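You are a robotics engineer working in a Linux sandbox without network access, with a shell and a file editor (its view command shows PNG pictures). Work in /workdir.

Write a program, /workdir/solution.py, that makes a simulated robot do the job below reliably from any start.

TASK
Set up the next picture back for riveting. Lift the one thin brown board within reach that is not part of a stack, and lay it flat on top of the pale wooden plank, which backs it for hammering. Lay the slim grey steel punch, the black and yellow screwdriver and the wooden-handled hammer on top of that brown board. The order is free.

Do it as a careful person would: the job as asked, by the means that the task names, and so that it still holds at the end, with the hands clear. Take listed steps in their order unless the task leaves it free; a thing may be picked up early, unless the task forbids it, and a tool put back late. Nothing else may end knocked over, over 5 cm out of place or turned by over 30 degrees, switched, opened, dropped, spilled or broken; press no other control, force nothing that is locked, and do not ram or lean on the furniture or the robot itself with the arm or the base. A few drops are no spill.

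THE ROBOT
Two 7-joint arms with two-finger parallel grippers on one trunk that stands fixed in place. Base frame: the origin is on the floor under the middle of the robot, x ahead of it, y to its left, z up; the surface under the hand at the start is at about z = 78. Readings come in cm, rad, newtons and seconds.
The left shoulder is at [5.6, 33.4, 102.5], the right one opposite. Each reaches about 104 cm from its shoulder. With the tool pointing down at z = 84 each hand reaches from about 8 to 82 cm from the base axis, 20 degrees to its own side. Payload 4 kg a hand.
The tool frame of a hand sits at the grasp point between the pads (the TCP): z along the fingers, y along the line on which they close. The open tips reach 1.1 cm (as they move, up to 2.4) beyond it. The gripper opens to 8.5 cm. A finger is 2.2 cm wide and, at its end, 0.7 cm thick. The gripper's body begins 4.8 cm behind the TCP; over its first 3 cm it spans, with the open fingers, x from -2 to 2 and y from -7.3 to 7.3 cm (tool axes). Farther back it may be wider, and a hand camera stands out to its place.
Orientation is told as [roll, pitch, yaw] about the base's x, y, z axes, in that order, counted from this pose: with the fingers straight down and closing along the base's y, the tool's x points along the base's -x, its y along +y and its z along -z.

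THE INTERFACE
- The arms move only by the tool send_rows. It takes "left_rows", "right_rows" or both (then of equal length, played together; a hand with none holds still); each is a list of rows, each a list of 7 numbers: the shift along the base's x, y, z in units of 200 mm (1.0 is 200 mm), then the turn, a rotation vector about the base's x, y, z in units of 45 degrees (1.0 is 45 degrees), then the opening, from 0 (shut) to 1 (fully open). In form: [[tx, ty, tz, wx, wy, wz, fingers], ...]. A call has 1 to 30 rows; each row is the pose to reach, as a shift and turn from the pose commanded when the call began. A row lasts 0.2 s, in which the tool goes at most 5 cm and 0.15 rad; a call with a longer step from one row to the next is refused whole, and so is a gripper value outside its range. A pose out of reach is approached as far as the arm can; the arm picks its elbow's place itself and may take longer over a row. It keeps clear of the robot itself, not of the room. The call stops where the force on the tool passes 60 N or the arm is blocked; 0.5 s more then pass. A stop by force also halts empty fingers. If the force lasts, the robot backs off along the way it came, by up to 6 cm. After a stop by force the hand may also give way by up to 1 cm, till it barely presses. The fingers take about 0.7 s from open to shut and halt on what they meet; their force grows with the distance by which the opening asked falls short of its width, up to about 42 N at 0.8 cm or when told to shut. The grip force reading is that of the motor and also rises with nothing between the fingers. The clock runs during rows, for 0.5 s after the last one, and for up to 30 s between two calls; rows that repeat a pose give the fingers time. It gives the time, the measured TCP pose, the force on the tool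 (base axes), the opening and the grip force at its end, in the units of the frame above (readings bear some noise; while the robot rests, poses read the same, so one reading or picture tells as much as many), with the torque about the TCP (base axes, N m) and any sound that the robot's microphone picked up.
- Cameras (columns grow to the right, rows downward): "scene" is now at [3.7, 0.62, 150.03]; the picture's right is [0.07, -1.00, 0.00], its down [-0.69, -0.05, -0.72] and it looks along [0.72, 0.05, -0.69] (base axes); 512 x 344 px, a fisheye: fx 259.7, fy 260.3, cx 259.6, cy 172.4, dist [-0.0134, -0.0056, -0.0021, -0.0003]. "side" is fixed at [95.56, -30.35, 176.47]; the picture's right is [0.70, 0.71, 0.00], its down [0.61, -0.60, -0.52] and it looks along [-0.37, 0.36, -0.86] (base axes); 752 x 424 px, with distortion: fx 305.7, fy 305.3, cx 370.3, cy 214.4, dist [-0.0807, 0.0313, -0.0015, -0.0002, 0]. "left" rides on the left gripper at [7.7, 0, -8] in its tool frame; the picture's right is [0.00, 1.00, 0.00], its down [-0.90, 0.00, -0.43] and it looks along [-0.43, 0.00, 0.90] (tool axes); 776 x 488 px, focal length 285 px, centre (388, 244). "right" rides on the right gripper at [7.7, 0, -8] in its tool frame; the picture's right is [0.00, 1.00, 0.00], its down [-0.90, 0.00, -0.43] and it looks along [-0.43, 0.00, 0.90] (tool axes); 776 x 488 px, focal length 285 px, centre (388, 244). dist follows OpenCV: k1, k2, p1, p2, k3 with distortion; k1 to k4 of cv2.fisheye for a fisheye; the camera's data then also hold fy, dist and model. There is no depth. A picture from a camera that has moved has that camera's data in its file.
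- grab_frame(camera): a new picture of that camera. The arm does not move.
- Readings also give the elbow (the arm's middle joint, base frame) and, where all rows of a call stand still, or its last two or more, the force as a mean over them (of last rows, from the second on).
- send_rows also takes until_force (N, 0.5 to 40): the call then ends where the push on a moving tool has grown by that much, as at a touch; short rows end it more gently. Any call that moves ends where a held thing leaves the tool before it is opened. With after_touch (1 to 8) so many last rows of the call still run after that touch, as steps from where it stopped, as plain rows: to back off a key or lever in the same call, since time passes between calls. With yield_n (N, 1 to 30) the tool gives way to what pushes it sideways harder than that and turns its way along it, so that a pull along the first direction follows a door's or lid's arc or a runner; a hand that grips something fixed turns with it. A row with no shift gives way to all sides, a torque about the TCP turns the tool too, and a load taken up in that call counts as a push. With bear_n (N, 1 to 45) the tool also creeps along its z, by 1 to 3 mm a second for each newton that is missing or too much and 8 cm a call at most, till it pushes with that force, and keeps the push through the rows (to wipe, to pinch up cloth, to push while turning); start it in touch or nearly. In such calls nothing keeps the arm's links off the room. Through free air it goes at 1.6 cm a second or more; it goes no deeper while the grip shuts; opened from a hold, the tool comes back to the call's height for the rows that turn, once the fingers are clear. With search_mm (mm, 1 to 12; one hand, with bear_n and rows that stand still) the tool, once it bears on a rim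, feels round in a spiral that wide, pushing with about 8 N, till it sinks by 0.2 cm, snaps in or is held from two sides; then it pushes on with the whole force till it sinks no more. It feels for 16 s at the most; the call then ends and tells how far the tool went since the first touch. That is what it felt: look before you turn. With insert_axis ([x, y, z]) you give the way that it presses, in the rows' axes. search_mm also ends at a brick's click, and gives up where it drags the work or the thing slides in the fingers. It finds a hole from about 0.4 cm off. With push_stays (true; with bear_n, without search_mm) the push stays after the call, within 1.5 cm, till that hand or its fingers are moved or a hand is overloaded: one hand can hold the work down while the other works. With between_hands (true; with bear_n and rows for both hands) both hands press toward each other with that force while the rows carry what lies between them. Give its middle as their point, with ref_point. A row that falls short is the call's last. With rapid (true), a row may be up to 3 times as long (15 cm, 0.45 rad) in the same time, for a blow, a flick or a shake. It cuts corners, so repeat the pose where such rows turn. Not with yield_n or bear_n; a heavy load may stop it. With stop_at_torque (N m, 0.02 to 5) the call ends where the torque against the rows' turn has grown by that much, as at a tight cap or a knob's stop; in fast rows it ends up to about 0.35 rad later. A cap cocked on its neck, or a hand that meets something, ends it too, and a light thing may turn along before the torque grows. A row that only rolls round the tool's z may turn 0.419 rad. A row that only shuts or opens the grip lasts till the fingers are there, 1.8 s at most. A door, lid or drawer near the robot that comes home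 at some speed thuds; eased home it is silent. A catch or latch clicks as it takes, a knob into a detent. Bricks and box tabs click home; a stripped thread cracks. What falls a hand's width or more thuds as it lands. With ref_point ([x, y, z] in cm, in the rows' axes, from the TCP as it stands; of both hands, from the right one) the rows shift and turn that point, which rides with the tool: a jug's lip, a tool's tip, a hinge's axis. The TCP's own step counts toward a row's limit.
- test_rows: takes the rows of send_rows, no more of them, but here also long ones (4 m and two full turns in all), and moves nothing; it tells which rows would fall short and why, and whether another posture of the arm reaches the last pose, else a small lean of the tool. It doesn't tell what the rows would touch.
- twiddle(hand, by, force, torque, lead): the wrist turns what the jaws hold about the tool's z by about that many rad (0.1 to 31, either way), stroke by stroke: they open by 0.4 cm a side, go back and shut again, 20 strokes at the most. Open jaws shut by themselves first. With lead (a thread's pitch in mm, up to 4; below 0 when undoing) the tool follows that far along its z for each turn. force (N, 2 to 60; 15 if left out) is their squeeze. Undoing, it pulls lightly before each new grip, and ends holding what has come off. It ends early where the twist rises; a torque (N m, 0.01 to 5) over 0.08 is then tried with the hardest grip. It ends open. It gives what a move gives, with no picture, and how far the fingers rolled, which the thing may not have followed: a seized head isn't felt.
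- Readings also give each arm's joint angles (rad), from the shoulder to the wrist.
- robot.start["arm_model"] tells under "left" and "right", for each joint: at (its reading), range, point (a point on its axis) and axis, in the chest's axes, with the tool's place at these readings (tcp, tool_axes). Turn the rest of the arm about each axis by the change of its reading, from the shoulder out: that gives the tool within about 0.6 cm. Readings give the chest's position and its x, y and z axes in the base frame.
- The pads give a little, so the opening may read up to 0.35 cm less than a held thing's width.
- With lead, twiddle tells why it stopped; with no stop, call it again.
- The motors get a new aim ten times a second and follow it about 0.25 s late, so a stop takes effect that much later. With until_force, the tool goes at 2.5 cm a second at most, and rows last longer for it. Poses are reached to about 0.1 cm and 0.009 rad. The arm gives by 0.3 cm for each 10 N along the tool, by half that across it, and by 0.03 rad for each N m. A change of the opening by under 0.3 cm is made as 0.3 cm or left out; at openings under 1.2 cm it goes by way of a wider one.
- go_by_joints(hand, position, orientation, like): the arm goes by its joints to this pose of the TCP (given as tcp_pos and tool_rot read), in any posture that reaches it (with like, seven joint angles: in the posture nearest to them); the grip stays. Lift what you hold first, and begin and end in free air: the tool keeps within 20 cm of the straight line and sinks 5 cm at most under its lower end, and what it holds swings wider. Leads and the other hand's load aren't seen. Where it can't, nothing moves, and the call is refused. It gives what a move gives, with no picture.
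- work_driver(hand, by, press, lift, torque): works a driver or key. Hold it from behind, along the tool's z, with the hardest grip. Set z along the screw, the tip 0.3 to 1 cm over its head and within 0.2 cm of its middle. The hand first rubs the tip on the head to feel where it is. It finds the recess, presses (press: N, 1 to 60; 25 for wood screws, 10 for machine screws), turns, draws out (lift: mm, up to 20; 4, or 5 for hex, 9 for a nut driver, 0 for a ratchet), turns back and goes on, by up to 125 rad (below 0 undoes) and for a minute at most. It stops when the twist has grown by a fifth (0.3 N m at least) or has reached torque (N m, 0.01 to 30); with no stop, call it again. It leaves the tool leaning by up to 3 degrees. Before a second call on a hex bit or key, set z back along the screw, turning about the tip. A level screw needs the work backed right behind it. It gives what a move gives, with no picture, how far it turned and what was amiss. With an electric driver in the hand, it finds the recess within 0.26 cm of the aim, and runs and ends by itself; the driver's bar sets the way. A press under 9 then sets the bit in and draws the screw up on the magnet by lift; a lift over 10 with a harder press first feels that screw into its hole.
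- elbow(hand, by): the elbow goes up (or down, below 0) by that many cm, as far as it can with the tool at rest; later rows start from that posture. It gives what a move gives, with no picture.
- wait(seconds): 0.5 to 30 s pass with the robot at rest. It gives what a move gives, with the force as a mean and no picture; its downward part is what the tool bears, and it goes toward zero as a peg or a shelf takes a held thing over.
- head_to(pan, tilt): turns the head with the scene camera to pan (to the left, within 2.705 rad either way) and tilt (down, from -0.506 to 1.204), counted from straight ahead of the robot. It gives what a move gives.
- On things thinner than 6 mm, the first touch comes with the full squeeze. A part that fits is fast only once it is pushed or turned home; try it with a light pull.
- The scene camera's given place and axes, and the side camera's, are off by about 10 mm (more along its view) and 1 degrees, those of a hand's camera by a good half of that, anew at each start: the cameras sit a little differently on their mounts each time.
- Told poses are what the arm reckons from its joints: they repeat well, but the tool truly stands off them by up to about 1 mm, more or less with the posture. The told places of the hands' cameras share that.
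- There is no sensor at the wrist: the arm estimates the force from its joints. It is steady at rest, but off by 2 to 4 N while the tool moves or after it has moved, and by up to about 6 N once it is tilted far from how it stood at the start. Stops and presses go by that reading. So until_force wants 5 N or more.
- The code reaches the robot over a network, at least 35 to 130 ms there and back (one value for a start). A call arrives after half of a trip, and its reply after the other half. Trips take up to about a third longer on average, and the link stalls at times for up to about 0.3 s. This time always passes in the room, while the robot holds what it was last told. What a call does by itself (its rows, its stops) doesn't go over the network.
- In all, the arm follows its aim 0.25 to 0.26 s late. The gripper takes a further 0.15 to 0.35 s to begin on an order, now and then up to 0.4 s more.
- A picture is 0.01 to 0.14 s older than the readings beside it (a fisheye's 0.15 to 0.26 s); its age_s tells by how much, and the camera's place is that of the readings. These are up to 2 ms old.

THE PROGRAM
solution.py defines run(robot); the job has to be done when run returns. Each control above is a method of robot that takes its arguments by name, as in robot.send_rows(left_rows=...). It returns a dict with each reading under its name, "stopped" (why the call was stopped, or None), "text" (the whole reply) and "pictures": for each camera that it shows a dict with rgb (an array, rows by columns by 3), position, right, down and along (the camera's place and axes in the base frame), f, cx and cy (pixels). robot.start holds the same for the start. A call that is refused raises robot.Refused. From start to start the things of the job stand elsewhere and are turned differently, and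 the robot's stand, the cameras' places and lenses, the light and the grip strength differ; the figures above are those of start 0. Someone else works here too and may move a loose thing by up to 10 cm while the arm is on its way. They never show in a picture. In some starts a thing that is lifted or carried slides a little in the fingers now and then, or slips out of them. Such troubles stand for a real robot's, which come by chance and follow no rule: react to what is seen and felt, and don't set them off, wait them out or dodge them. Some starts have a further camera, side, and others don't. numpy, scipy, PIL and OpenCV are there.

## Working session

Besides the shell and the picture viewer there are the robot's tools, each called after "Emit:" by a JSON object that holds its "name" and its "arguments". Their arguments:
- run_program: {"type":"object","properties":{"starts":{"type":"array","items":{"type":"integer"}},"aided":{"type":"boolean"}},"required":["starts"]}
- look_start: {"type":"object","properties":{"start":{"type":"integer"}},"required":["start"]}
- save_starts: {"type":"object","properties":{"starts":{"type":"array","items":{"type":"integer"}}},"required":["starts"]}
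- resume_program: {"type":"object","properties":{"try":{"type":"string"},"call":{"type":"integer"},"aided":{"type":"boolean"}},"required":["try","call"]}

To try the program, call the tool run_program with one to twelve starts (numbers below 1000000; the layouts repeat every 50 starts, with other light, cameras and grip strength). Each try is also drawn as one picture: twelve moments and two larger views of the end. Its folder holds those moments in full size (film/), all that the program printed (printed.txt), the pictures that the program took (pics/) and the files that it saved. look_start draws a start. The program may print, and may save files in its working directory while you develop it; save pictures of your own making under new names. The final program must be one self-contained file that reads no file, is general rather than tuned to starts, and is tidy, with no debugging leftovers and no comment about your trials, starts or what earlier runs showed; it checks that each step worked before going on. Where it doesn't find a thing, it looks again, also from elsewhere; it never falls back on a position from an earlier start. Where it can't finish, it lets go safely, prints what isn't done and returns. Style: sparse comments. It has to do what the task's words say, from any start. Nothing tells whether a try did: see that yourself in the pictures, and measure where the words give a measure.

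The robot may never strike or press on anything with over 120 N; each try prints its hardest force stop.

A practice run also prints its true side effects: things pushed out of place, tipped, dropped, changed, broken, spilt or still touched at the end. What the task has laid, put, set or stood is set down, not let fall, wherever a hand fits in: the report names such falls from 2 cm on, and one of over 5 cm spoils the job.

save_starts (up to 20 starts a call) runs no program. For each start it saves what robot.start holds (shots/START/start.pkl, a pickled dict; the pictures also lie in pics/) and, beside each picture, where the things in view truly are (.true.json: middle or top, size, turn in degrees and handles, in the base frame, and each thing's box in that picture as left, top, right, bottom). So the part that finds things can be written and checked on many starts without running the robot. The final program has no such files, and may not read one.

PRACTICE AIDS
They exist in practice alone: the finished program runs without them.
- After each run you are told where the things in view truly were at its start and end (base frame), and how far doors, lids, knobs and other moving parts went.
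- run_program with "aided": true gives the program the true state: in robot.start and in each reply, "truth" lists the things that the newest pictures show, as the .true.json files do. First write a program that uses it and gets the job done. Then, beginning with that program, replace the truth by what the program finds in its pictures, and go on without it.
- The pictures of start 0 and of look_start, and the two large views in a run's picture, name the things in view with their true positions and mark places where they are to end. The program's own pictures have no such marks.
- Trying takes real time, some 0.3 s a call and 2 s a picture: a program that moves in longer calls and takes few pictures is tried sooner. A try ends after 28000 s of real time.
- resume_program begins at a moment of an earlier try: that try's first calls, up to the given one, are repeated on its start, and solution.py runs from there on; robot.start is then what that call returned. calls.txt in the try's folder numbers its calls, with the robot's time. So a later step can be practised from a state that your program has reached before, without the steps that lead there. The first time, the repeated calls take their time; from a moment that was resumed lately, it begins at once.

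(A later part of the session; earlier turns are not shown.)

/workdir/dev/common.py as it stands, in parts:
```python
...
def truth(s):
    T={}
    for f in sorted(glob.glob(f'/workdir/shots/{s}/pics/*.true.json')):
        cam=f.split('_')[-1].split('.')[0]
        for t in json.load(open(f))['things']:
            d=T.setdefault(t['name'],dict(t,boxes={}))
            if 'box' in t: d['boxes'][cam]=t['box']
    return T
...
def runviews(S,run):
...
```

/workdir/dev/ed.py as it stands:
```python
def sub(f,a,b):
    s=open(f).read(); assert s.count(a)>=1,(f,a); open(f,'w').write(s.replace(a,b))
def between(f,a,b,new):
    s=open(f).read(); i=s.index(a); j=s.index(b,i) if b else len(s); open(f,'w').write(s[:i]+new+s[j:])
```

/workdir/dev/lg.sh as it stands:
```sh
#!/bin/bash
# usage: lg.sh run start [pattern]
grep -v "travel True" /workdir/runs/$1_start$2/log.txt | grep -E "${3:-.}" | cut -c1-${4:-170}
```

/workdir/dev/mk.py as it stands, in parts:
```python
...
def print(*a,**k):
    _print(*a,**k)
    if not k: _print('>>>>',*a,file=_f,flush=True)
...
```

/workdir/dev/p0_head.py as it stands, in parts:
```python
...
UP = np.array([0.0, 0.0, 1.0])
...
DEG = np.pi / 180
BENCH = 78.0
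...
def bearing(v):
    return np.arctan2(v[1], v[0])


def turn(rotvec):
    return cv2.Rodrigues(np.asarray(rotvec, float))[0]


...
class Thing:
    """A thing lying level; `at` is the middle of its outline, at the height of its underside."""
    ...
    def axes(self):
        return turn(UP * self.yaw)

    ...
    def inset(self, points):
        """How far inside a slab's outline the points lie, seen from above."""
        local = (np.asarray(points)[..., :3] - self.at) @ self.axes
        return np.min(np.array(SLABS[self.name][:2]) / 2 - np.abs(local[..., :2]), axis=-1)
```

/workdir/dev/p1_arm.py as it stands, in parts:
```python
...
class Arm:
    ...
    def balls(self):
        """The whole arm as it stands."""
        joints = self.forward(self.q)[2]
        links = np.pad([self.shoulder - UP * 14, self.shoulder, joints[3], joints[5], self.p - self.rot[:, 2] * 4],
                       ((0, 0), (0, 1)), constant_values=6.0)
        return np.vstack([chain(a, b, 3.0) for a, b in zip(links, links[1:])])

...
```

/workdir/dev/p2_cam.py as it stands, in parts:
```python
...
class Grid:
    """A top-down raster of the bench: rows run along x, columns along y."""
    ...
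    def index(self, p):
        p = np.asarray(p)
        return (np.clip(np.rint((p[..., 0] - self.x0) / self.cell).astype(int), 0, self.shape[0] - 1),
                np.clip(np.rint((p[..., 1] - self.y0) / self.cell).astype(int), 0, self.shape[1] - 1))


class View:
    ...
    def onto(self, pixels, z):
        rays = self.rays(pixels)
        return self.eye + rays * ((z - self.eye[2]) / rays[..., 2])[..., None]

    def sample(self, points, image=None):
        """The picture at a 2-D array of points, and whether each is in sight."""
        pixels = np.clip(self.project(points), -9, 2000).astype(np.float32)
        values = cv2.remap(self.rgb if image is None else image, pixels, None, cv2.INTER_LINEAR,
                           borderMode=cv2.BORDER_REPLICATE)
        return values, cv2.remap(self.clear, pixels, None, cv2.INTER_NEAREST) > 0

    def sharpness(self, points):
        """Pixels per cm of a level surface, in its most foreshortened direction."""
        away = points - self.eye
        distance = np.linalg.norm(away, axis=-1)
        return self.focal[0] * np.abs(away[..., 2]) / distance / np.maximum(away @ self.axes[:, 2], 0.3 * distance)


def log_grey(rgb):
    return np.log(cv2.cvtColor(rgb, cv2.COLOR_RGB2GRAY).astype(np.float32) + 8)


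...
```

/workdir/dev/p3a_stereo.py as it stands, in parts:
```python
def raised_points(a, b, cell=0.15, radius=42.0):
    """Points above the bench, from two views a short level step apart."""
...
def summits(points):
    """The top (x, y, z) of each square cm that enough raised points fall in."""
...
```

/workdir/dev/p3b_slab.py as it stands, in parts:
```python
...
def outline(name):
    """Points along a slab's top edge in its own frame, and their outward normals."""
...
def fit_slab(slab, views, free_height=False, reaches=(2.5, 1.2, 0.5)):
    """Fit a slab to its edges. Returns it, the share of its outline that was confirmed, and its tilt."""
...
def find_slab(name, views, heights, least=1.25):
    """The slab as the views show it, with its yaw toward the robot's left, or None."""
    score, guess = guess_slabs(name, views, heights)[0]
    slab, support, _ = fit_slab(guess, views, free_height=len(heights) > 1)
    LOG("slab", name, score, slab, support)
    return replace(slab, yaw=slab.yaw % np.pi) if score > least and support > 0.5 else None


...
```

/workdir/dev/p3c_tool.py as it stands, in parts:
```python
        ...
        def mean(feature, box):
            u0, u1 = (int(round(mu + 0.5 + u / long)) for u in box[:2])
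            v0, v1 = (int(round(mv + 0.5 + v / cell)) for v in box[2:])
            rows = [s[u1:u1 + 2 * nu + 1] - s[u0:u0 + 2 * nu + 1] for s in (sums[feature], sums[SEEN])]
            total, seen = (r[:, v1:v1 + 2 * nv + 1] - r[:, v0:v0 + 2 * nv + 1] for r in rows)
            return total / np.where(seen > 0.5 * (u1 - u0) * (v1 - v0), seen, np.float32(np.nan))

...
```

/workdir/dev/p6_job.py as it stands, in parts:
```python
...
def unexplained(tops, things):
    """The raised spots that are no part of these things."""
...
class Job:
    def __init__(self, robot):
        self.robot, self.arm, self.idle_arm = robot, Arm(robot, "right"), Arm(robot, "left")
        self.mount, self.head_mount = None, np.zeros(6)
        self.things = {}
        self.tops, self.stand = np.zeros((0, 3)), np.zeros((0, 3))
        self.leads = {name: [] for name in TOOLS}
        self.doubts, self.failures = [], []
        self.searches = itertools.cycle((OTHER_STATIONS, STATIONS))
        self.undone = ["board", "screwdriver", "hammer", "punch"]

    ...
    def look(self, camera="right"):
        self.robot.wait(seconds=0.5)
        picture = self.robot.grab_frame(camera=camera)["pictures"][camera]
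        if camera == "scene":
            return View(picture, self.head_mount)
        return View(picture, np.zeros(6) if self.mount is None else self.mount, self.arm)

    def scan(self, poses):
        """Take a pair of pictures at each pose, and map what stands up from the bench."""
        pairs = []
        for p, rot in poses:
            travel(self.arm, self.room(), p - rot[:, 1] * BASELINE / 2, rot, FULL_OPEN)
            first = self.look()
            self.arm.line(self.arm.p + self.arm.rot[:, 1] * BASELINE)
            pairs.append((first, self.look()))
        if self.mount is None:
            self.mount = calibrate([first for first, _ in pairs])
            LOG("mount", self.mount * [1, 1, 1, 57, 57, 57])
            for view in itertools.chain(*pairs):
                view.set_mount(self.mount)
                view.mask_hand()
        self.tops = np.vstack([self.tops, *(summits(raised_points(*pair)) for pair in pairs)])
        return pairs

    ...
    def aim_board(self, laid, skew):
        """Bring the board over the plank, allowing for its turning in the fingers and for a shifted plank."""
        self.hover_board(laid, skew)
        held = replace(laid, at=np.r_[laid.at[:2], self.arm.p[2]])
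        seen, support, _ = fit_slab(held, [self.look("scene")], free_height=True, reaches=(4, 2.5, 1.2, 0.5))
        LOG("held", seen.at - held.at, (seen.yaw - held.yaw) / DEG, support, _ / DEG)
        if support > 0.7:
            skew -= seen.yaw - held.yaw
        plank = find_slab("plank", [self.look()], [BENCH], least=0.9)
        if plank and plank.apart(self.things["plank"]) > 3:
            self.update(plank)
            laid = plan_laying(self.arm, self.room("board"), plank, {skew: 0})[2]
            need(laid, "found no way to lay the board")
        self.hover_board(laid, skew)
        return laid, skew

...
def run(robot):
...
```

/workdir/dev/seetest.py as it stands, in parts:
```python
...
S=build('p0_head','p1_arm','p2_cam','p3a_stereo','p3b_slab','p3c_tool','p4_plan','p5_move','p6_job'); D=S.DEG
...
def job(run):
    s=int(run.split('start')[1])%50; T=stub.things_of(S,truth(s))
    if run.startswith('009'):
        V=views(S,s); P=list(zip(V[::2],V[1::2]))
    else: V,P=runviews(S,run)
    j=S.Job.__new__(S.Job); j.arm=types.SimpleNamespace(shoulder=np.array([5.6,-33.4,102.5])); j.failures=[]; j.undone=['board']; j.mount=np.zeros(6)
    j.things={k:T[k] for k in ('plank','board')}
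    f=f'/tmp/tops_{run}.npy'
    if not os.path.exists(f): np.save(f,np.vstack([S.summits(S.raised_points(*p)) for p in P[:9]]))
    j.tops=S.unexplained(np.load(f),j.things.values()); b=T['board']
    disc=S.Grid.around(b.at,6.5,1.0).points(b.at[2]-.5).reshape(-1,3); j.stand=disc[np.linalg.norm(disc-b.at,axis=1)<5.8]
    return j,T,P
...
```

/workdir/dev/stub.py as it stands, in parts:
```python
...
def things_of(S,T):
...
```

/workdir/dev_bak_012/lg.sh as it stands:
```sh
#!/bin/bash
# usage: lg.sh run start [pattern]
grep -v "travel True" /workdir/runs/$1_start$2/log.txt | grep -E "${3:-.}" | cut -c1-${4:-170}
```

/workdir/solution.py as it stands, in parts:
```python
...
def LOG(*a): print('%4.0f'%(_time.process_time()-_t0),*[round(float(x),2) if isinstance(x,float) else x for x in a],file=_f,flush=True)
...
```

Emit:
{"name": "run_program", "arguments": {"starts": [24,7,11,15,16,17,22,23]}}

```text
start 24: the program ran to its end; ended at 118 s after 72 calls; force stops 0; side effects: none; picture: runs/017_start24/film.png
truly, at the start (base frame, cm): work board middle [67.0, 23.0, 87.4], turned -90.0 degrees; scrap plank middle [35.0, 37.6, 78.6], turned -65.0 degrees; nail punch middle [46.1, -18.9, 78.5], turned -97.0 degrees; screwdriver middle [86.3, -21.2, 78.9], turned 141.0 degrees; hammer middle [76.3, -0.1, 79.2], turned -88.0 degrees; hand cleaner tub middle [67.0, 23.0, 82.5], turned -90.0 degrees; picture hanger middle [66.3, 0.7, 78.1], turned -150.0 degrees; ink pad middle [59.0, 59.0, 78.8], turned -90.0 degrees
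truly, at the end (base frame, cm): work board middle [67.0, 23.0, 87.4], turned -90.0 degrees; scrap plank middle [35.0, 37.6, 78.6], turned -65.0 degrees; nail punch middle [46.1, -18.9, 78.5], turned -97.0 degrees; screwdriver middle [86.3, -21.2, 78.9], turned 141.0 degrees; hammer middle [76.3, -0.1, 79.2], turned -88.0 degrees; paint brush middle [34.0, 80.0, 78.8], turned -82.0 degrees; hand cleaner tub middle [67.0, 23.0, 82.5], turned -90.0 degrees; ink pad middle [59.0, 59.0, 78.8], turned -90.0 degrees; glue bottle middle [34.0, 96.0, 86.7], turned -80.0 degrees
truly, parts that move: picture hanger ring turns from 0 (shut) to 100 (open) degrees: -2.9 at the start, -2.9 to -2.9 on the way, -2.9 at the end; picture hanger ring turns from 0 (shut) to 100 (open) degrees: 26.7 at the start, 26.7 to 26.7 on the way, 26.7 at the end; picture hanger ring turns from 0 (shut) to 100 (open) degrees: -6.9 at the start, -6.9 to -6.9 on the way, -6.9 at the end; picture hanger ring turns from 0 (shut) to 100 (open) degrees: 29.5 at the start, 29.5 to 29.5 on the way, 29.5 at the end; picture hanger ring turns from 0 (shut) to 100 (open) degrees: 5.9 at the start, 5.9 to 5.9 on the way, 5.9 at the end; picture hanger ring turns from 0 (shut) to 100 (open) degrees: -2.9 at the start, -2.9 to -2.9 on the way, -2.9 at the end; picture hanger ring turns from 0 (shut) to 100 (open) degrees: 26.6 at the start, 26.6 to 26.6 on the way, 26.6 at the end
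Stopping: found no way to lay the board.
Not done: board, screwdriver, hammer, punch.

start 7: the program ran to its end; ended at 326 s after 199 calls; force stops 0; side effects: none; picture: runs/017_start7/film.png
truly, at the start (base frame, cm): work board middle [72.0, 23.0, 87.4], turned -90.0 degrees; scrap plank middle [41.7, 43.4, 78.6], turned 99.0 degrees; nail punch middle [42.3, -41.9, 78.5], turned -129.0 degrees; screwdriver middle [93.7, -11.2, 78.9], turned -66.0 degrees; hammer middle [53.5, -1.4, 79.2], turned 155.0 degrees; hand cleaner tub middle [72.0, 23.0, 82.5], turned -90.0 degrees; ink pad middle [64.0, 59.0, 78.8], turned -90.0 degrees; tile shard middle [79.1, 50.3, 77.5], turned -90.0 degrees; mortar lump middle [79.7, 57.4, 78.3], turned -90.0 degrees; mortar lump middle [84.5, 50.9, 77.8], turned -90.0 degrees
truly, at the end (base frame, cm): work board middle [38.0, 43.0, 79.3], turned -81.0 degrees; scrap plank middle [41.7, 43.4, 78.6], turned 99.0 degrees; nail punch middle [40.8, 37.1, 80.0], turned 100.0 degrees; screwdriver middle [44.3, 43.8, 80.3], turned 98.0 degrees; hammer middle [34.8, 33.9, 80.7], turned -80.0 degrees; lid middle [72.0, 23.0, 86.8], turned -90.0 degrees; paint brush middle [39.0, 80.0, 78.8], turned -82.0 degrees; hand cleaner tub middle [72.0, 23.0, 82.5], turned -90.0 degrees; ink pad middle [64.0, 59.0, 78.8], turned -90.0 degrees
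truly, parts that move: picture hanger ring turns from 0 (shut) to 100 (open) degrees: -2.9 at the start, -2.9 to 26.7 on the way, -2.9 at the end; picture hanger ring turns from 0 (shut) to 100 (open) degrees: 26.7 at the start, 26.7 to 26.7 on the way, 26.7 at the end; picture hanger ring turns from 0 (shut) to 100 (open) degrees: 29.5 at the start, 29.5 to 29.5 on the way, 29.5 at the end; picture hanger ring turns from 0 (shut) to 100 (open) degrees: -2.9 at the start, -2.9 to -2.9 on the way, -2.9 at the end; picture hanger ring turns from 0 (shut) to 100 (open) degrees: -6.9 at the start, -6.9 to -6.9 on the way, -6.9 at the end; picture hanger ring turns from 0 (shut) to 100 (open) degrees: 5.9 at the start, 5.9 to 5.9 on the way, 5.9 at the end; picture hanger ring turns from 0 (shut) to 100 (open) degrees: 26.6 at the start, 26.6 to 26.6 on the way, 26.6 at the end
Trying again: the hammer is no longer between the fingers.
The board and the three tools are in place.

start 11: the program ran to its end; ended at 285 s after 181 calls; force stops 0; side effects: none; picture: runs/017_start11/film.png
truly, at the start (base frame, cm): work board middle [67.0, 23.0, 87.4], turned -90.0 degrees; scrap plank middle [40.0, 6.8, 78.6], turned 115.0 degrees; nail punch middle [32.9, -33.4, 78.5], turned -172.0 degrees; screwdriver middle [48.8, -28.8, 78.9], turned 144.0 degrees; hammer middle [87.8, -4.4, 79.2], turned 130.0 degrees; picture hanger middle [66.3, 0.7, 78.1], turned -150.0 degrees
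truly, at the end (base frame, cm): work board middle [39.9, 6.9, 79.3], turned -65.0 degrees; scrap plank middle [40.0, 6.8, 78.6], turned 115.0 degrees; nail punch middle [41.6, 7.5, 80.0], turned 115.0 degrees; screwdriver middle [45.5, 9.7, 80.3], turned 115.0 degrees; hammer middle [35.3, 5.0, 80.7], turned 113.0 degrees; picture hanger middle [66.3, 0.7, 78.1], turned -150.0 degrees; paint brush middle [34.0, 80.0, 78.8], turned -82.0 degrees; lid middle [67.0, 23.0, 86.8], turned -90.0 degrees; hand cleaner tub middle [67.0, 23.0, 82.5], turned -90.0 degrees
truly, parts that move: picture hanger ring turns from 0 (shut) to 100 (open) degrees: -2.9 at the start, -2.9 to 26.7 on the way, -2.9 at the end; picture hanger ring turns from 0 (shut) to 100 (open) degrees: 26.7 at the start, 26.7 to 26.7 on the way, 26.7 at the end; picture hanger ring turns from 0 (shut) to 100 (open) degrees: -6.9 at the start, -6.9 to -6.9 on the way, -6.9 at the end; picture hanger ring turns from 0 (shut) to 100 (open) degrees: 29.5 at the start, 29.5 to 29.5 on the way, 29.5 at the end; picture hanger ring turns from 0 (shut) to 100 (open) degrees: 5.9 at the start, 5.9 to 5.9 on the way, 5.9 at the end; picture hanger ring turns from 0 (shut) to 100 (open) degrees: -2.9 at the start, -2.9 to -2.9 on the way, -2.9 at the end; picture hanger ring turns from 0 (shut) to 100 (open) degrees: 26.6 at the start, 26.6 to 26.6 on the way, 26.6 at the end
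The board and the three tools are in place.

start 15: the program ran to its end; ended at 274 s after 176 calls; force stops 0; side effects: none; picture: runs/017_start15/film.png
truly, at the start (base frame, cm): work board middle [67.0, 23.0, 87.4], turned -90.0 degrees; scrap plank middle [36.1, 35.3, 78.6], turned 76.0 degrees; nail punch middle [50.9, -40.8, 78.5], turned -74.0 degrees; screwdriver middle [87.2, -1.3, 78.9], turned 8.0 degrees; hammer middle [68.6, -17.0, 79.2], turned -145.0 degrees; hand cleaner tub middle [67.0, 23.0, 82.5], turned -90.0 degrees; ink pad middle [59.0, 59.0, 78.8], turned -90.0 degrees; tile shard middle [74.1, 50.3, 77.5], turned -90.0 degrees; mortar lump middle [74.7, 57.4, 78.3], turned -90.0 degrees; mortar lump middle [79.5, 50.9, 77.8], turned -90.0 degrees; picture hanger middle [66.3, 0.7, 78.1], turned -150.0 degrees
truly, at the end (base frame, cm): work board middle [36.0, 35.3, 79.3], turned -88.0 degrees; scrap plank middle [36.1, 35.3, 78.6], turned 76.0 degrees; nail punch middle [38.0, 32.2, 80.0], turned -88.0 degrees; screwdriver middle [42.2, 37.5, 80.3], turned 93.0 degrees; hammer middle [31.5, 35.3, 80.7], turned -88.0 degrees; lid middle [67.0, 23.0, 86.8], turned -90.0 degrees; hand cleaner tub middle [67.0, 23.0, 82.5], turned -90.0 degrees; paint brush middle [34.0, 80.0, 78.8], turned -82.0 degrees; ink pad middle [59.0, 59.0, 78.8], turned -90.0 degrees; glue bottle middle [34.0, 96.0, 86.7], turned -80.0 degrees
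truly, parts that move: picture hanger ring turns from 0 (shut) to 100 (open) degrees: -2.9 at the start, -2.9 to 29.5 on the way, 29.5 at the end; picture hanger ring turns from 0 (shut) to 100 (open) degrees: 29.5 at the start, 29.5 to 29.5 on the way, 29.5 at the end; picture hanger ring turns from 0 (shut) to 100 (open) degrees: -2.9 at the start, -2.9 to -2.9 on the way, -2.9 at the end; picture hanger ring turns from 0 (shut) to 100 (open) degrees: 26.7 at the start, 26.7 to 26.7 on the way, 26.7 at the end; picture hanger ring turns from 0 (shut) to 100 (open) degrees: -6.9 at the start, -6.9 to -6.9 on the way, -6.9 at the end; picture hanger ring turns from 0 (shut) to 100 (open) degrees: 5.9 at the start, 5.9 to 5.9 on the way, 5.9 at the end; picture hanger ring turns from 0 (shut) to 100 (open) degrees: 18.8 at the start, 18.8 to 18.8 on the way, 18.8 at the end; picture hanger ring turns from 0 (shut) to 100 (open) degrees: 26.6 at the start, 26.6 to 26.6 on the way, 26.6 at the end
The board and the three tools are in place.

start 16: the program ran to its end; ended at 294 s after 185 calls; force stops 0; side effects: none; picture: runs/017_start16/film.png
truly, at the start (base frame, cm): work board middle [77.0, 23.0, 87.4], turned -90.0 degrees; scrap plank middle [47.0, 21.1, 78.6], turned 127.0 degrees; nail punch middle [65.1, -36.5, 78.5], turned -145.0 degrees; screwdriver middle [105.6, -17.7, 78.9], turned -53.0 degrees; hammer middle [61.8, -8.0, 79.2], turned -175.0 degrees; hand cleaner tub middle [77.0, 23.0, 82.5], turned -90.0 degrees
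truly, at the end (base frame, cm): work board middle [45.6, 22.9, 79.3], turned -52.0 degrees; scrap plank middle [47.0, 21.1, 78.6], turned 127.0 degrees; nail punch middle [48.5, 22.2, 80.0], turned -53.0 degrees; screwdriver middle [48.2, 29.4, 80.4], turned 127.0 degrees; hammer middle [43.1, 18.2, 80.7], turned 128.0 degrees; lid middle [77.0, 23.0, 86.8], turned -90.0 degrees; hand cleaner tub middle [77.0, 23.0, 82.5], turned -90.0 degrees; paint brush middle [44.0, 80.0, 78.8], turned -82.0 degrees; picture hanger middle [76.3, 0.7, 78.1], turned -150.0 degrees
truly, parts that move: picture hanger ring turns from 0 (shut) to 100 (open) degrees: -2.9 at the start, -2.9 to -2.9 on the way, -2.9 at the end; picture hanger ring turns from 0 (shut) to 100 (open) degrees: -2.9 at the start, -2.9 to -2.9 on the way, -2.9 at the end; picture hanger ring turns from 0 (shut) to 100 (open) degrees: 26.7 at the start, 26.7 to 26.7 on the way, 26.7 at the end; picture hanger ring turns from 0 (shut) to 100 (open) degrees: 5.9 at the start, 5.9 to 5.9 on the way, 5.9 at the end; picture hanger ring turns from 0 (shut) to 100 (open) degrees: 29.5 at the start, 29.5 to 29.5 on the way, 29.5 at the end; picture hanger ring turns from 0 (shut) to 100 (open) degrees: 26.6 at the start, 26.6 to 26.6 on the way, 26.6 at the end; picture hanger ring turns from 0 (shut) to 100 (open) degrees: 10.4 at the start, 10.4 to 10.4 on the way, 10.4 at the end; picture hanger ring turns from 0 (shut) to 100 (open) degrees: -6.9 at the start, -6.9 to -6.9 on the way, -6.9 at the end
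The board and the three tools are in place.

start 17: the program ran to its end; ended at 369 s after 211 calls; force stops 0; side effects: none; picture: runs/017_start17/film.png
truly, at the start (base frame, cm): work board middle [67.0, 18.0, 87.4], turned -90.0 degrees; scrap plank middle [34.7, 28.0, 78.6], turned 98.0 degrees; nail punch middle [39.8, -32.1, 78.5], turned -130.0 degrees; screwdriver middle [92.6, -12.2, 78.9], turned 105.0 degrees; hammer middle [61.3, -28.1, 79.2], turned -97.0 degrees; hand cleaner tub middle [67.0, 18.0, 82.5], turned -90.0 degrees; picture hanger middle [66.3, -4.3, 78.1], turned -150.0 degrees
truly, at the end (base frame, cm): work board middle [34.8, 28.0, 79.3], turned -82.0 degrees; scrap plank middle [34.7, 28.0, 78.6], turned 98.0 degrees; nail punch middle [36.5, 28.0, 80.0], turned 98.0 degrees; screwdriver middle [40.6, 29.4, 80.4], turned -81.0 degrees; hammer middle [29.8, 26.9, 80.7], turned 98.0 degrees; paint brush middle [34.0, 75.0, 78.8], turned -82.0 degrees; glue bottle middle [34.0, 91.0, 86.7], turned -80.0 degrees; hand cleaner tub middle [67.0, 18.0, 82.5], turned -90.0 degrees
truly, parts that move: picture hanger ring turns from 0 (shut) to 100 (open) degrees: -2.9 at the start, -2.9 to 29.5 on the way, 29.5 at the end; picture hanger ring turns from 0 (shut) to 100 (open) degrees: -2.9 at the start, -2.9 to -2.9 on the way, -2.9 at the end; picture hanger ring turns from 0 (shut) to 100 (open) degrees: 26.7 at the start, 26.7 to 26.7 on the way, 26.7 at the end; picture hanger ring turns from 0 (shut) to 100 (open) degrees: 29.5 at the start, 29.5 to 29.5 on the way, 29.5 at the end; picture hanger ring turns from 0 (shut) to 100 (open) degrees: 5.9 at the start, 5.9 to 5.9 on the way, 5.9 at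 the end; picture hanger ring turns from 0 (shut) to 100 (open) degrees: -6.9 at the start, -6.9 to -6.9 on the way, -6.9 at the end; picture hanger ring turns from 0 (shut) to 100 (open) degrees: 26.6 at the start, 26.6 to 26.6 on the way, 26.6 at the end; picture hanger ring turns from 0 (shut) to 100 (open) degrees: 10.4 at the start, 10.4 to 10.4 on the way, 10.4 at the end
The board and the three tools are in place.

start 22: the program ran to its end; ended at 420 s after 263 calls; force stops 0; side effects: none; picture: runs/017_start22/film.png
truly, at the start (base frame, cm): work board middle [67.0, 23.0, 87.4], turned -90.0 degrees; scrap plank middle [38.5, 25.5, 78.6], turned -44.0 degrees; nail punch middle [54.2, -43.7, 78.5], turned 52.0 degrees; screwdriver middle [78.0, -18.9, 78.9], turned 175.0 degrees; hammer middle [91.9, -9.3, 79.2], turned -8.0 degrees; picture hanger ring middle [67.1, -0.7, 78.1], turned to -2.9 degrees (shut 0.0, open 100.0); picture hanger middle [66.3, 0.7, 78.1], turned -150.0 degrees; paint brush middle [34.0, 80.0, 78.8], turned -82.0 degrees; ink pad middle [59.0, 59.0, 78.8], turned -90.0 degrees; wooden caddy middle [83.0, -42.3, 81.2], turned -66.0 degrees
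truly, at the end (base frame, cm): work board middle [38.4, 25.5, 79.3], turned -70.0 degrees; scrap plank middle [38.5, 25.5, 78.6], turned -44.0 degrees; nail punch middle [40.4, 25.7, 80.0], turned 110.0 degrees; screwdriver middle [44.7, 25.5, 80.3], turned -68.0 degrees; hammer middle [34.1, 23.6, 80.7], turned -71.0 degrees; hand cleaner tub middle [67.0, 23.0, 82.5], turned -90.0 degrees; paint brush middle [34.0, 80.0, 78.8], turned -82.0 degrees
truly, parts that move: picture hanger ring turns from 0 (shut) to 100 (open) degrees: -2.9 at the start, -2.9 to -2.9 on the way, -2.9 at the end; picture hanger ring turns from 0 (shut) to 100 (open) degrees: 26.7 at the start, 26.7 to 26.7 on the way, 26.7 at the end; picture hanger ring turns from 0 (shut) to 100 (open) degrees: -6.9 at the start, -6.9 to -6.9 on the way, -6.9 at the end; picture hanger ring turns from 0 (shut) to 100 (open) degrees: 29.5 at the start, 29.5 to 29.5 on the way, 29.5 at the end; picture hanger ring turns from 0 (shut) to 100 (open) degrees: 5.9 at the start, 5.9 to 5.9 on the way, 5.9 at the end; picture hanger ring turns from 0 (shut) to 100 (open) degrees: -2.9 at the start, -2.9 to -2.9 on the way, -2.9 at the end; picture hanger ring turns from 0 (shut) to 100 (open) degrees: 26.6 at the start, 26.6 to 26.6 on the way, 26.6 at the end; picture hanger ring turns from 0 (shut) to 100 (open) degrees: 18.8 at the start, 18.8 to 18.8 on the way, 18.8 at the end
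Trying again: the punch is not plain to see where it seemed to be.
Trying again: the punch is not plain to see where it seemed to be.
Trying again: the punch is not plain to see where it seemed to be.
The board and the three tools are in place.

start 23: the program ran to its end; ended at 316 s after 201 calls; force stops 0; side effects: none; picture: runs/017_start23/film.png
truly, at the start (base frame, cm): work board middle [72.0, 23.0, 87.4], turned -90.0 degrees; scrap plank middle [44.1, 22.5, 78.6], turned -2.0 degrees; nail punch middle [59.6, -42.9, 78.5], turned 15.0 degrees; screwdriver middle [95.9, -13.3, 78.9], turned -48.0 degrees; hammer middle [64.8, -14.4, 79.2], turned -46.0 degrees; hand cleaner tub middle [72.0, 23.0, 82.5], turned -90.0 degrees; picture hanger middle [71.3, 0.7, 78.1], turned -150.0 degrees
truly, at the end (base frame, cm): work board middle [44.1, 23.0, 79.3], turned -93.0 degrees; scrap plank middle [44.1, 22.5, 78.6], turned -2.0 degrees; nail punch middle [46.0, 22.5, 80.0], turned 87.0 degrees; screwdriver middle [50.5, 21.8, 80.3], turned 87.0 degrees; hammer middle [39.3, 22.1, 80.7], turned 87.0 degrees; lid middle [72.0, 23.0, 86.8], turned -90.0 degrees; hand cleaner tub middle [72.0, 23.0, 82.5], turned -90.0 degrees; paint brush middle [39.0, 80.0, 78.8], turned -82.0 degrees
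truly, parts that move: picture hanger ring turns from 0 (shut) to 100 (open) degrees: -2.9 at the start, -2.9 to -2.9 on the way, -2.9 at the end; picture hanger ring turns from 0 (shut) to 100 (open) degrees: 26.7 at the start, 26.7 to 26.7 on the way, 26.7 at the end; picture hanger ring turns from 0 (shut) to 100 (open) degrees: -6.9 at the start, -6.9 to -6.9 on the way, -6.9 at the end; picture hanger ring turns from 0 (shut) to 100 (open) degrees: 29.5 at the start, 29.5 to 29.5 on the way, 29.5 at the end; picture hanger ring turns from 0 (shut) to 100 (open) degrees: 5.9 at the start, 5.9 to 5.9 on the way, 5.9 at the end; picture hanger ring turns from 0 (shut) to 100 (open) degrees: -2.9 at the start, -2.9 to -2.9 on the way, -2.9 at the end; picture hanger ring turns from 0 (shut) to 100 (open) degrees: 26.6 at the start, 26.6 to 26.6 on the way, 26.6 at the end; picture hanger ring turns from 0 (shut) to 100 (open) degrees: 18.8 at the start, 18.8 to 18.8 on the way, 18.8 at the end
The board and the three tools are in place.
```

```bash
cd /workdir/dev && ./sm.sh 017; ./lg.sh 017 24 . 150 | tail -8; cat > maprun.py <<'E'
from seetest import *
def draw(run,n):
    s=int(run.split('start')[1])%50; T=stub.things_of(S,truth(s)); V,P=runviews(S,run)
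    im=np.full((100*5,150*5,3),255,np.uint8); px=lambda p:(int((95-p[1])*5),int((115-p[0])*5))
    for i,p in enumerate(P[:n]):
        t=S.unexplained(S.summits(S.raised_points(*p)),[T['plank'],T['board']])
        for q in t: cv2.circle(im,px(q),2,(0,0,255) if q[2]>81 else (255,120,0),-1)
        near=t[(T['plank'].inset(t)>-12)] if len(t) else t
        if len(near): print(run,i,len(near),near.min(0),near.max(0))
    for k in ('plank','board'):
        for q in T[k].at+S.outline(k)[0]@T[k].axes.T: cv2.circle(im,px(q),1,(0,140,0),-1)
    return im
cv2.imwrite('/tmp/crops.png',np.hstack([draw(r,10) for r in sys.argv[1:]]))
E
python maprun.py 017_start24 017_start7
```

```text
11: h.79/.54 s.81/.6 p.8/.54 cost0.36/0.36 s.78/.55 low.72 h.81/.38 low.5 DOWN0.74 p.83/.37 low.73 h.83/.6 s.76/.54 p.78/.48
15: h.81/.51 s.83/.52 p.67/.5 cost1.74/1.74 s.85/.61 low.78 h.82/.44 low.5 p.74/.51 low.67 h.89/.59 s.84/.54 p.87/.48
16: h.74/.53 s.77/.57 p.77/.47 cost0.63/2.13 off2 s.83/.54 low.75 h.76/.47 low.53 p.85/.34 low.74 h.81/.7 s.76/.6 p.69/.47
17: h.77/.52 s.83/.59 p.8/.54 cost0.22/3.16 h.77/.39 low.55 s.88/.48 low.62 h.81/.51 low.52 p.84/.44 low.74 h.9/.73 s.72/.55 p.79/.48
22: h.82/.5 s.84/.57 p.57/.55 p.55/.41 cost2.13/2.13 p.52/.45 s.86/.57 low.61 h.8/.39 low.62 p.36/.26 <where it seemed to be.> z93.23 p.18/.18 <where it seemed to be.> z101.22 p.44/.42 <where it seemed to be.> z84.27 p.81/.41 low.67 h.67/.63 s.79/.55 p.78/.42 h.8/.8 h.9/.79 low.55 h.81/.63 s.79/.49 p.77/.43
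23: h.71/.51 s.68/.55 p.75/.52 s.45/.42 cost1.33/1.33 s.73/.5 s.82/.5 low.65 DOWN0.43 h.78/.48 low.51 p.67/.43 low.44 DOWN0.16 h.83/.72 s.79/.53 p.75/.35
24: h.57/.45 s.85/.53 p.55/.42 h.47/.32 p.54/.27 cost7.65/inf < way to lay the board.> <driver, hammer, punch.>
7: h.75/.55 s.83/.48 p.76/.6 cost1.52/1.52 off3 HELD [-2.55 -1.28 1.59] -1.85 0.78 6.07 LAID [-0.8 0.01 0.12] 1.33 0.76 0.23 s.78/.47 low.63 h.78/.37 low.11 <r between the fingers.> z85.11 h.76/.52 h.78/.47 low.52 p.84/.54 low.71 h.89/.72 s.8/.53 p.82/.36
  16 sightings hammer [(0.57, [75.6, -1.1, 78.0], 273), (0.45, [81.2, -55.0, 78.0], 82), (0.26, [66.2, 49.7, 78.0], 321)]
  20 sightings screwdriver [(0.85, [86.6, -21.6, 78.0], 141), (0.53, [71.4, -37.4, 78.0], 208), (0.52, [95.3, -39.3, 78.0], 60)]
  27 sightings punch [(0.55, [80.7, 24.9, 78.0], 110), (0.42, [95.1, -61.0, 78.0], 66), (0.24, [32.4, -50.2, 78.0], 174)]
  30 sightings hammer [(0.47, [33.7, 64.4, 78.0], 120), (0.32, [39.6, 8.0, 78.0], 156), (0.22, [40.0, 7.6, 78.0], 160)]
  32 sightings punch [(0.54, [62.3, 20.9, 78.0], 282), (0.27, [21.8, 20.1, 78.0], 312), (0.25, [20.3, 23.4, 78.0], 278)]
  33 board costs 7.65 inf
>>>> Stopping: found no way to lay the board.
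>>>> Not done: board, screwdriver, hammer, punch.
017_start24 1 20 [44.   13.   79.12] [45.   22.   79.61]
017_start24 2 3 [51.   53.   79.78] [52.   55.   80.47]
017_start24 3 2 [51.   54.   80.52] [51.   55.   80.57]
017_start7 2 20 [56.   23.   79.03] [59.   62.   80.11]
017_start7 3 21 [56.   55.   79.24] [58.   65.   80.02]
017_start7 9 131 [23.   20.   79.11] [67.   67.   83.14]
```

View /tmp/crops.png

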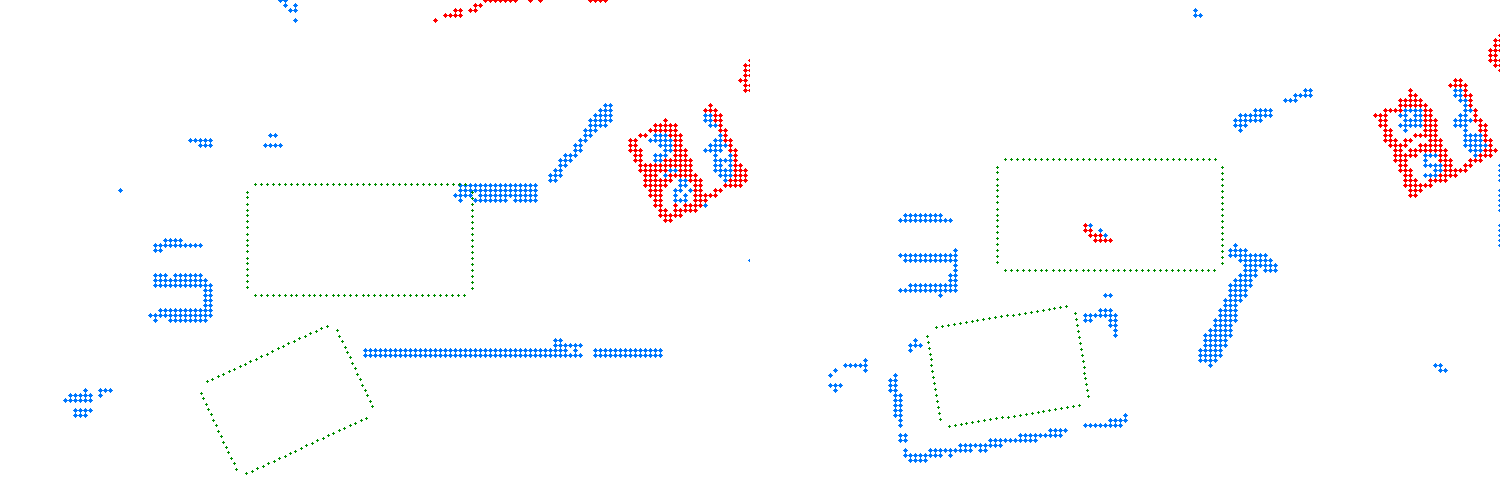

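```bash
cd /workdir/dev && cat > maptest2.py <<'E'
from seetest import *
def go(run):
    s=int(run.split('start')[1])%50; T=stub.things_of(S,truth(s)); V,P=runviews(S,run); P=P[:9]
    tops=S.map_tops(P) if hasattr(S,'map_tops') else np.vstack([S.summits(S.raised_points(*p)) for p in P])
    tops=np.unique(np.rint(tops[:,:2]),axis=0); tops=np.c_[tops,np.full(len(tops),78.)]
    o=T['board'].at*[1,1,0]-[72,23,0]; d=lambda P:S.cKDTree(P[:,:2]).query(tops[:,:2])[0]
    pad=(np.abs(tops-o-[64,59,78])[:,:2]<[10,8]).all(1); cad=np.linalg.norm((tops-o-[88,-42,0])[:,:2],axis=1)<17; brush=(np.abs(tops-o-[39,80,78])[:,:2]<[6,12]).all(1)
    tool={n:d(T[n].balls())<3 for n in S.TOOLS}
    known=pad|cad|brush|np.any(list(tool.values()),0)|(T['board'].inset(tops)>-2.5)|(T['plank'].inset(tops)>-1.6)
    zone=(tops[:,0]>20)&(tops[:,0]<o[0]+100)&(tops[:,1]>o[1]-50)&(tops[:,1]<o[1]+46)|(tops[:,0]>20)&(tops[:,0]<o[0]+55)&(tops[:,1]>0)&(tops[:,1]<o[1]+70)
    F=tops[zone&~known]
    return run,len(F),pad.sum(),cad.sum(),brush.sum(),*(v.sum() for v in tool.values()),F
from multiprocessing import Pool
cv2.setNumThreads(1)
with Pool(2) as p: R=p.map(go,[os.path.basename(r) for a in sys.argv[1:] for r in sorted(glob.glob(f'/workdir/runs/{a}*'))])
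A=np.array([r[1:-1] for r in R]); print('false pad caddy brush h s p'); print(A.mean(0),A.min(0)); print([(r[0][1:3]+'/'+r[0][9:],r[1],np.median(r[-1][:,:2],0).tolist()) for r in R if r[1]>0])
E
time python maptest2.py 011 012 016 017
```

```text
false pad caddy brush h s p
[ 10.57  78.97 243.63  15.2   92.8   35.37   8.27] [  0  59 220   0   0  12   0]
[('11/0', 12, [91.0, 40.0]), ('11/14', 33, [75.0, -23.0]), ('11/19', 9, [94.0, 40.0]), ('11/24', 22, [45.0, 6.5]), ('12/1', 1, [86.0, -10.0]), ('12/3', 5, [54.0, -33.0]), ('16/10', 3, [56.0, -3.0]), ('16/20', 3, [97.0, 34.0]), ('16/24', 1, [88.0, 41.0]), ('16/4', 14, [94.0, 35.0]), ('16/8', 8, [90.0, 39.0]), ('17/11', 17, [89.0, 39.0]), ('17/16', 64, [55.0, 50.0]), ('17/22', 18, [70.0, -25.0]), ('17/23', 5, [95.0, 38.0]), ('17/24', 100, [45.0, 0.5]), ('17/7', 2, [56.0, 23.5])]
real	0m27.208s
user	0m46.452s
sys	0m4.166s
```

```bash
cd /workdir/dev && cp p3a_stereo.py /tmp/p3a_old.py && python - <<'E'
from ed import *
between('p3a_stereo.py','def raised_points','def summits','''def stereo(a, b, cell=0.15, radius=42.0):
    """From two views a short level step apart: raised points, the bench behind each, and marks that lie flat."""
    step = b.eye - a.eye
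    middle = a.onto(a.centre - [0, 60], BENCH) + step / 2
    ticks = np.arange(-radius, radius, cell)
    bench = np.stack(np.meshgrid(ticks, ticks), -1) @ turn(UP * bearing(step))[:, :2].T + np.r_[middle[:2], BENCH]
    (ia, oka), (ib, okb) = a.sample(bench), b.sample(bench)
    ga, gb = (cv2.GaussianBlur(log_grey(i), (0, 0), 0.7) for i in (ia, ib))
    gb += np.median((ga - gb)[oka & okb])
    matcher = cv2.StereoSGBM_create(-6, 48, 5, 200, 2400, 1, 31, 12, 60, 1, cv2.StereoSGBM_MODE_HH4)
    shift = matcher.compute(*(np.uint8(np.clip((g - 2.2) * 75, 0, 255)) for g in (ga, gb))).astype(np.float32) / 16
    row, col = np.indices(ga.shape, np.float32)
    visible = oka & okb & (cv2.remap(okb.astype(np.uint8), col - shift, row, cv2.INTER_NEAREST) > 0)
    visible = ndimage.binary_erosion(visible, iterations=4) & (a.sharpness(bench) > 3.2)
    contrast = lambda grey, dx=1, dy=0: cv2.blur(cv2.Sobel(grey, -1, dx, dy) ** 2, (7, 7))
    as_flat, as_raised = contrast(ga - gb), contrast(ga - cv2.remap(gb, col - shift, row, cv2.INTER_LINEAR))
    # An edge tells its height only where it crosses the step.
    crossing = contrast(ga) / (contrast(ga, 0, 1) + 0.01)
    raised = visible & (crossing > CR) & (shift > 0) & (as_flat > 4 * as_raised + 0.02)
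    flat = visible & (crossing > CF) & (contrast(ga) > KF * as_flat + 0.05)
    share = shift[raised] * cell / (shift[raised] * cell + np.linalg.norm(step))
    return bench[raised] + (a.eye - bench[raised]) * share[:, None], bench[raised], bench[flat]


def map_tops(pairs):
    """The raised spots that the pairs show, but for those that another pair sees lying flat."""
    found, tops = [stereo(*pair) for pair in pairs], []
    for i, (points, behind, _) in enumerate(found):
        flat = np.vstack([np.zeros((1, 3)), *(marks[::2] for j, (_, _, marks) in enumerate(found) if j != i)])
        denied = cKDTree(flat).query(behind, distance_upper_bound=DV)[0] < DV
        tops.append(summits(points[~denied | (points[:, 2] > BENCH + 3)]))
    return np.vstack(tops)


''')
E
sed -i 's/^def go(run):/S.CR,S.CF,S.KF,S.DV=map(float,os.environ.get("PAR","0 0 0 0").split())\ndef go(run):/' maptest2.py
for p in "0.12 100 8 0.2" "0.3 100 8 0.2" "0 0.7 8 0.2" "0.12 0.7 8 0.2" "0.12 0.5 6 0.3"; do echo "== $p"; PAR="$p" python maptest2.py 011 012 016 017 | tail -2; done
```

```text
== 0.12 100 8 0.2
[  6.83  76.37 239.7   14.07  90.67  34.27   6.8 ] [  0  54 216   0   0   7   0]
[('11/0', 12, [91.0, 40.0]), ('11/14', 33, [75.0, -23.0]), ('11/19', 9, [94.0, 40.0]), ('11/24', 8, [87.0, 40.5]), ('16/10', 2, [56.5, -3.0]), ('16/20', 3, [97.0, 34.0]), ('16/24', 1, [88.0, 41.0]), ('16/4', 14, [94.0, 35.0]), ('16/8', 8, [90.0, 39.0]), ('17/11', 17, [89.0, 39.0]), ('17/16', 64, [55.0, 50.0]), ('17/22', 18, [70.0, -25.0]), ('17/23', 5, [95.0, 38.0]), ('17/24', 9, [86.0, 40.0]), ('17/7', 2, [56.0, 23.5])]
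== 0.3 100 8 0.2
[  5.67  71.8  229.67  13.23  85.8   30.97   6.  ] [  0  50 203   0   0   4   0]
[('11/0', 12, [91.0, 40.0]), ('11/14', 10, [79.5, -16.0]), ('11/19', 9, [94.0, 40.0]), ('11/24', 8, [87.0, 40.5]), ('16/20', 3, [97.0, 34.0]), ('16/24', 1, [88.0, 41.0]), ('16/4', 14, [94.0, 35.0]), ('16/8', 8, [90.0, 39.0]), ('17/11', 17, [89.0, 39.0]), ('17/16', 64, [55.0, 50.0]), ('17/22', 11, [70.0, -25.0]), ('17/23', 5, [95.0, 38.0]), ('17/24', 6, [86.0, 40.5]), ('17/7', 2, [56.0, 23.5])]
== 0 0.7 8 0.2
[  3.47  77.77 243.2   15.2   84.97  29.9    5.6 ] [  0  59 220   0   0  12   0]
[('11/0', 11, [91.0, 40.0]), ('11/14', 4, [92.5, 32.5]), ('11/19', 9, [94.0, 40.0]), ('11/24', 8, [87.0, 40.5]), ('12/3', 5, [54.0, -33.0]), ('16/20', 3, [97.0, 34.0]), ('16/24', 1, [88.0, 41.0]), ('16/4', 14, [94.0, 35.0]), ('16/8', 8, [90.0, 39.0]), ('17/11', 17, [89.0, 39.0]), ('17/22', 5, [86.0, 41.0]), ('17/23', 5, [95.0, 38.0]), ('17/24', 12, [65.5, 6.0]), ('17/7', 2, [56.0, 23.5])]
== 0.12 0.7 8 0.2
[  3.1   75.17 239.27  14.07  82.97  29.03   4.63] [  0  54 216   0   0   7   0]
[('11/0', 11, [91.0, 40.0]), ('11/14', 4, [92.5, 32.5]), ('11/19', 9, [94.0, 40.0]), ('11/24', 8, [87.0, 40.5]), ('16/20', 3, [97.0, 34.0]), ('16/24', 1, [88.0, 41.0]), ('16/4', 14, [94.0, 35.0]), ('16/8', 8, [90.0, 39.0]), ('17/11', 17, [89.0, 39.0]), ('17/22', 5, [86.0, 41.0]), ('17/23', 5, [95.0, 38.0]), ('17/24', 6, [86.0, 40.5]), ('17/7', 2, [56.0, 23.5])]
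== 0.12 0.5 6 0.3
[  3.1   74.6  238.93  14.07  79.33  26.43   3.33] [  0  53 216   0   0   7   0]
[('11/0', 11, [91.0, 40.0]), ('11/14', 4, [92.5, 32.5]), ('11/19', 9, [94.0, 40.0]), ('11/24', 8, [87.0, 40.5]), ('16/20', 3, [97.0, 34.0]), ('16/24', 1, [88.0, 41.0]), ('16/4', 14, [94.0, 35.0]), ('16/8', 8, [90.0, 39.0]), ('17/11', 17, [89.0, 39.0]), ('17/22', 5, [86.0, 41.0]), ('17/23', 5, [95.0, 38.0]), ('17/24', 6, [86.0, 40.5]), ('17/7', 2, [56.0, 23.5])]
```

```bash
cd /workdir/dev && python - <<'E'
from ed import *
between('p3a_stereo.py','    raised = visible &','def summits','''    raised = visible & (crossing > 0.12) & (shift > 0) & (as_flat > 4 * as_raised + 0.02)
    flat = visible & (crossing > 0.7) & (contrast(ga) > 8 * as_flat + 0.05)
    share = shift[raised] * cell / (shift[raised] * cell + np.linalg.norm(step))
    return bench[raised] + (a.eye - bench[raised]) * share[:, None], bench[raised], bench[flat]


class Mapper:
    """Finds what stands up from the bench; a mark that any pair of views saw lying flat is never taken for that."""
    grid = Grid(0, 130, -90, 110, 0.25)

    def __init__(self):
        self.flat = np.zeros(self.grid.shape, bool)

    def tops(self, pairs):
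        found = [stereo(*pair) for pair in pairs]
        for _, _, marks in found:
            self.flat[self.grid.index(marks)] = True
        return np.vstack([summits(points[~self.flat[self.grid.index(behind)] | (points[:, 2] > BENCH + 3)])
                          for points, behind, _ in found])


''')
f='p6_job.py'
sub(f,"self.tops = np.vstack([self.tops, *(summits(raised_points(*pair)) for pair in pairs)])","self.tops = np.vstack([self.tops, self.mapper.tops(pairs)])")
sub(f,"        self.tops, self.stand = np.zeros((0, 3)), np.zeros((0, 3))\n","        self.mapper, self.tops, self.stand = Mapper(), np.zeros((0, 3)), np.zeros((0, 3))\n")
between(f,'''        held = replace(laid, at=np.r_[laid.at[:2], self.arm.p[2]])''','''        plank = find_slab("plank", [self.look()]''','''        view, arm_length = self.look("scene"), (laid.at - self.arm.p) * [1, 1, 0]
        guesses = [Thing("board", self.arm.p + turn(UP * by) @ arm_length, laid.yaw + by) for by in np.arange(-8, 9, 4) * DEG]
        seen, support, _ = max((fit_slab(guess, [view], free_height=True) for guess in guesses), key=lambda fit: fit[1])
        LOG("held", seen.at - guesses[2].at, (seen.yaw - laid.yaw) / DEG, support, _ / DEG)
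        if support > 0.8:
            skew -= seen.yaw - laid.yaw
''')
sub('maptest2.py',"S.map_tops(P) if hasattr(S,'map_tops') else np.vstack([S.summits(S.raised_points(*p)) for p in P])","S.Mapper().tops(P)")
sub('seetest.py',"np.vstack([S.summits(S.raised_points(*p)) for p in P[:9]])","S.Mapper().tops(P[:9])")
E
rm -f /tmp/tops_*; python maptest2.py 011 012 016 017 | tail -2; ./lg.sh 017 22 "sightings (punch|hammer)|>>>>|plan " 170 | tail -18
```

```text
[  3.1   75.1  239.23  14.03  83.53  29.33   4.67] [  0  53 216   0   0   7   0]
[('11/0', 11, [91.0, 40.0]), ('11/14', 4, [92.5, 32.5]), ('11/19', 9, [94.0, 40.0]), ('11/24', 8, [87.0, 40.5]), ('16/20', 3, [97.0, 34.0]), ('16/24', 1, [88.0, 41.0]), ('16/4', 14, [94.0, 35.0]), ('16/8', 8, [90.0, 39.0]), ('17/11', 17, [89.0, 39.0]), ('17/22', 5, [86.0, 41.0]), ('17/23', 5, [95.0, 38.0]), ('17/24', 6, [86.0, 40.5]), ('17/7', 2, [56.0, 23.5])]
  38 sightings hammer [(0.8, [92.0, -9.5, 78.0], 354), (0.39, [80.1, -7.6, 78.0], 354), (0.32, [80.4, -6.9, 78.0], 348)]
  39 plan hammer(92.0 -9.5 78.0 354) (pinch(-6.5 lean 35 face 0), 0, 8.54, hammer(33.3 25.8 79.5 110))
  41 sightings punch [(0.36, [89.6, 1.8, 78.0], 306), (0.26, [66.9, -13.1, 78.0], 142), (0.26, [67.0, -13.2, 78.0], 144)]
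>>>> Trying again: the punch is not plain to see where it seemed to be.
  44 sightings punch [(0.18, [22.2, 8.7, 78.0], 27), (0.18, [20.0, -0.2, 78.0], 210), (0.13, [34.9, 1.0, 78.0], 300)]
>>>> Trying again: the punch is not plain to see where it seemed to be.
  46 sightings punch [(0.44, [80.9, 20.0, 78.0], 260), (0.42, [90.1, 20.0, 78.0], 351), (0.3, [89.3, 19.7, 78.0], 312)]
>>>> Trying again: the punch is not plain to see where it seemed to be.
  48 sightings punch [(0.81, [54.6, -43.4, 78.0], 52), (0.41, [56.4, -54.6, 78.0], 174), (0.37, [57.7, -54.7, 78.0], 172)]
  48 plan punch(54.6 -43.4 78.0 52) (pinch(-0.8 lean 12 face 0), 0, 4.7, punch(40.2 26.1 79.5 110))
  50 sightings hammer [(0.67, [36.8, 16.1, 79.5], 198), (0.63, [33.7, 25.6, 79.5], 108), (0.63, [33.6, 25.7, 79.5], 108)]
  54 sightings punch [(0.78, [40.4, 25.8, 79.5], 110), (0.42, [48.7, 34.5, 78.0], 278), (0.41, [48.7, 34.3, 78.0], 279)]
  56 sightings hammer [(0.8, [33.8, 25.7, 79.5], 108), (0.8, [40.9, 26.4, 79.5], 74), (0.8, [40.9, 26.7, 79.5], 75)]
  58 sightings hammer [(0.9, [33.8, 25.5, 79.5], 108), (0.79, [40.7, 26.5, 79.5], 75), (0.78, [40.7, 26.7, 79.5], 76)]
  58 plan hammer(33.8 25.5 79.5 108) (pinch(-6.5 lean -12 face 0), 0, 5.8, hammer(33.9 23.9 79.5 290))
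  61 sightings hammer [(0.81, [34.0, 23.8, 79.5], 291), (0.63, [32.5, 34.0, 79.5], 354), (0.6, [37.7, 33.2, 79.5], 180)]
  65 sightings punch [(0.77, [40.4, 25.8, 79.5], 111), (0.43, [48.6, 34.9, 78.0], 278), (0.42, [48.7, 34.3, 78.0], 279)]
>>>> The board and the three tools are in place.
```

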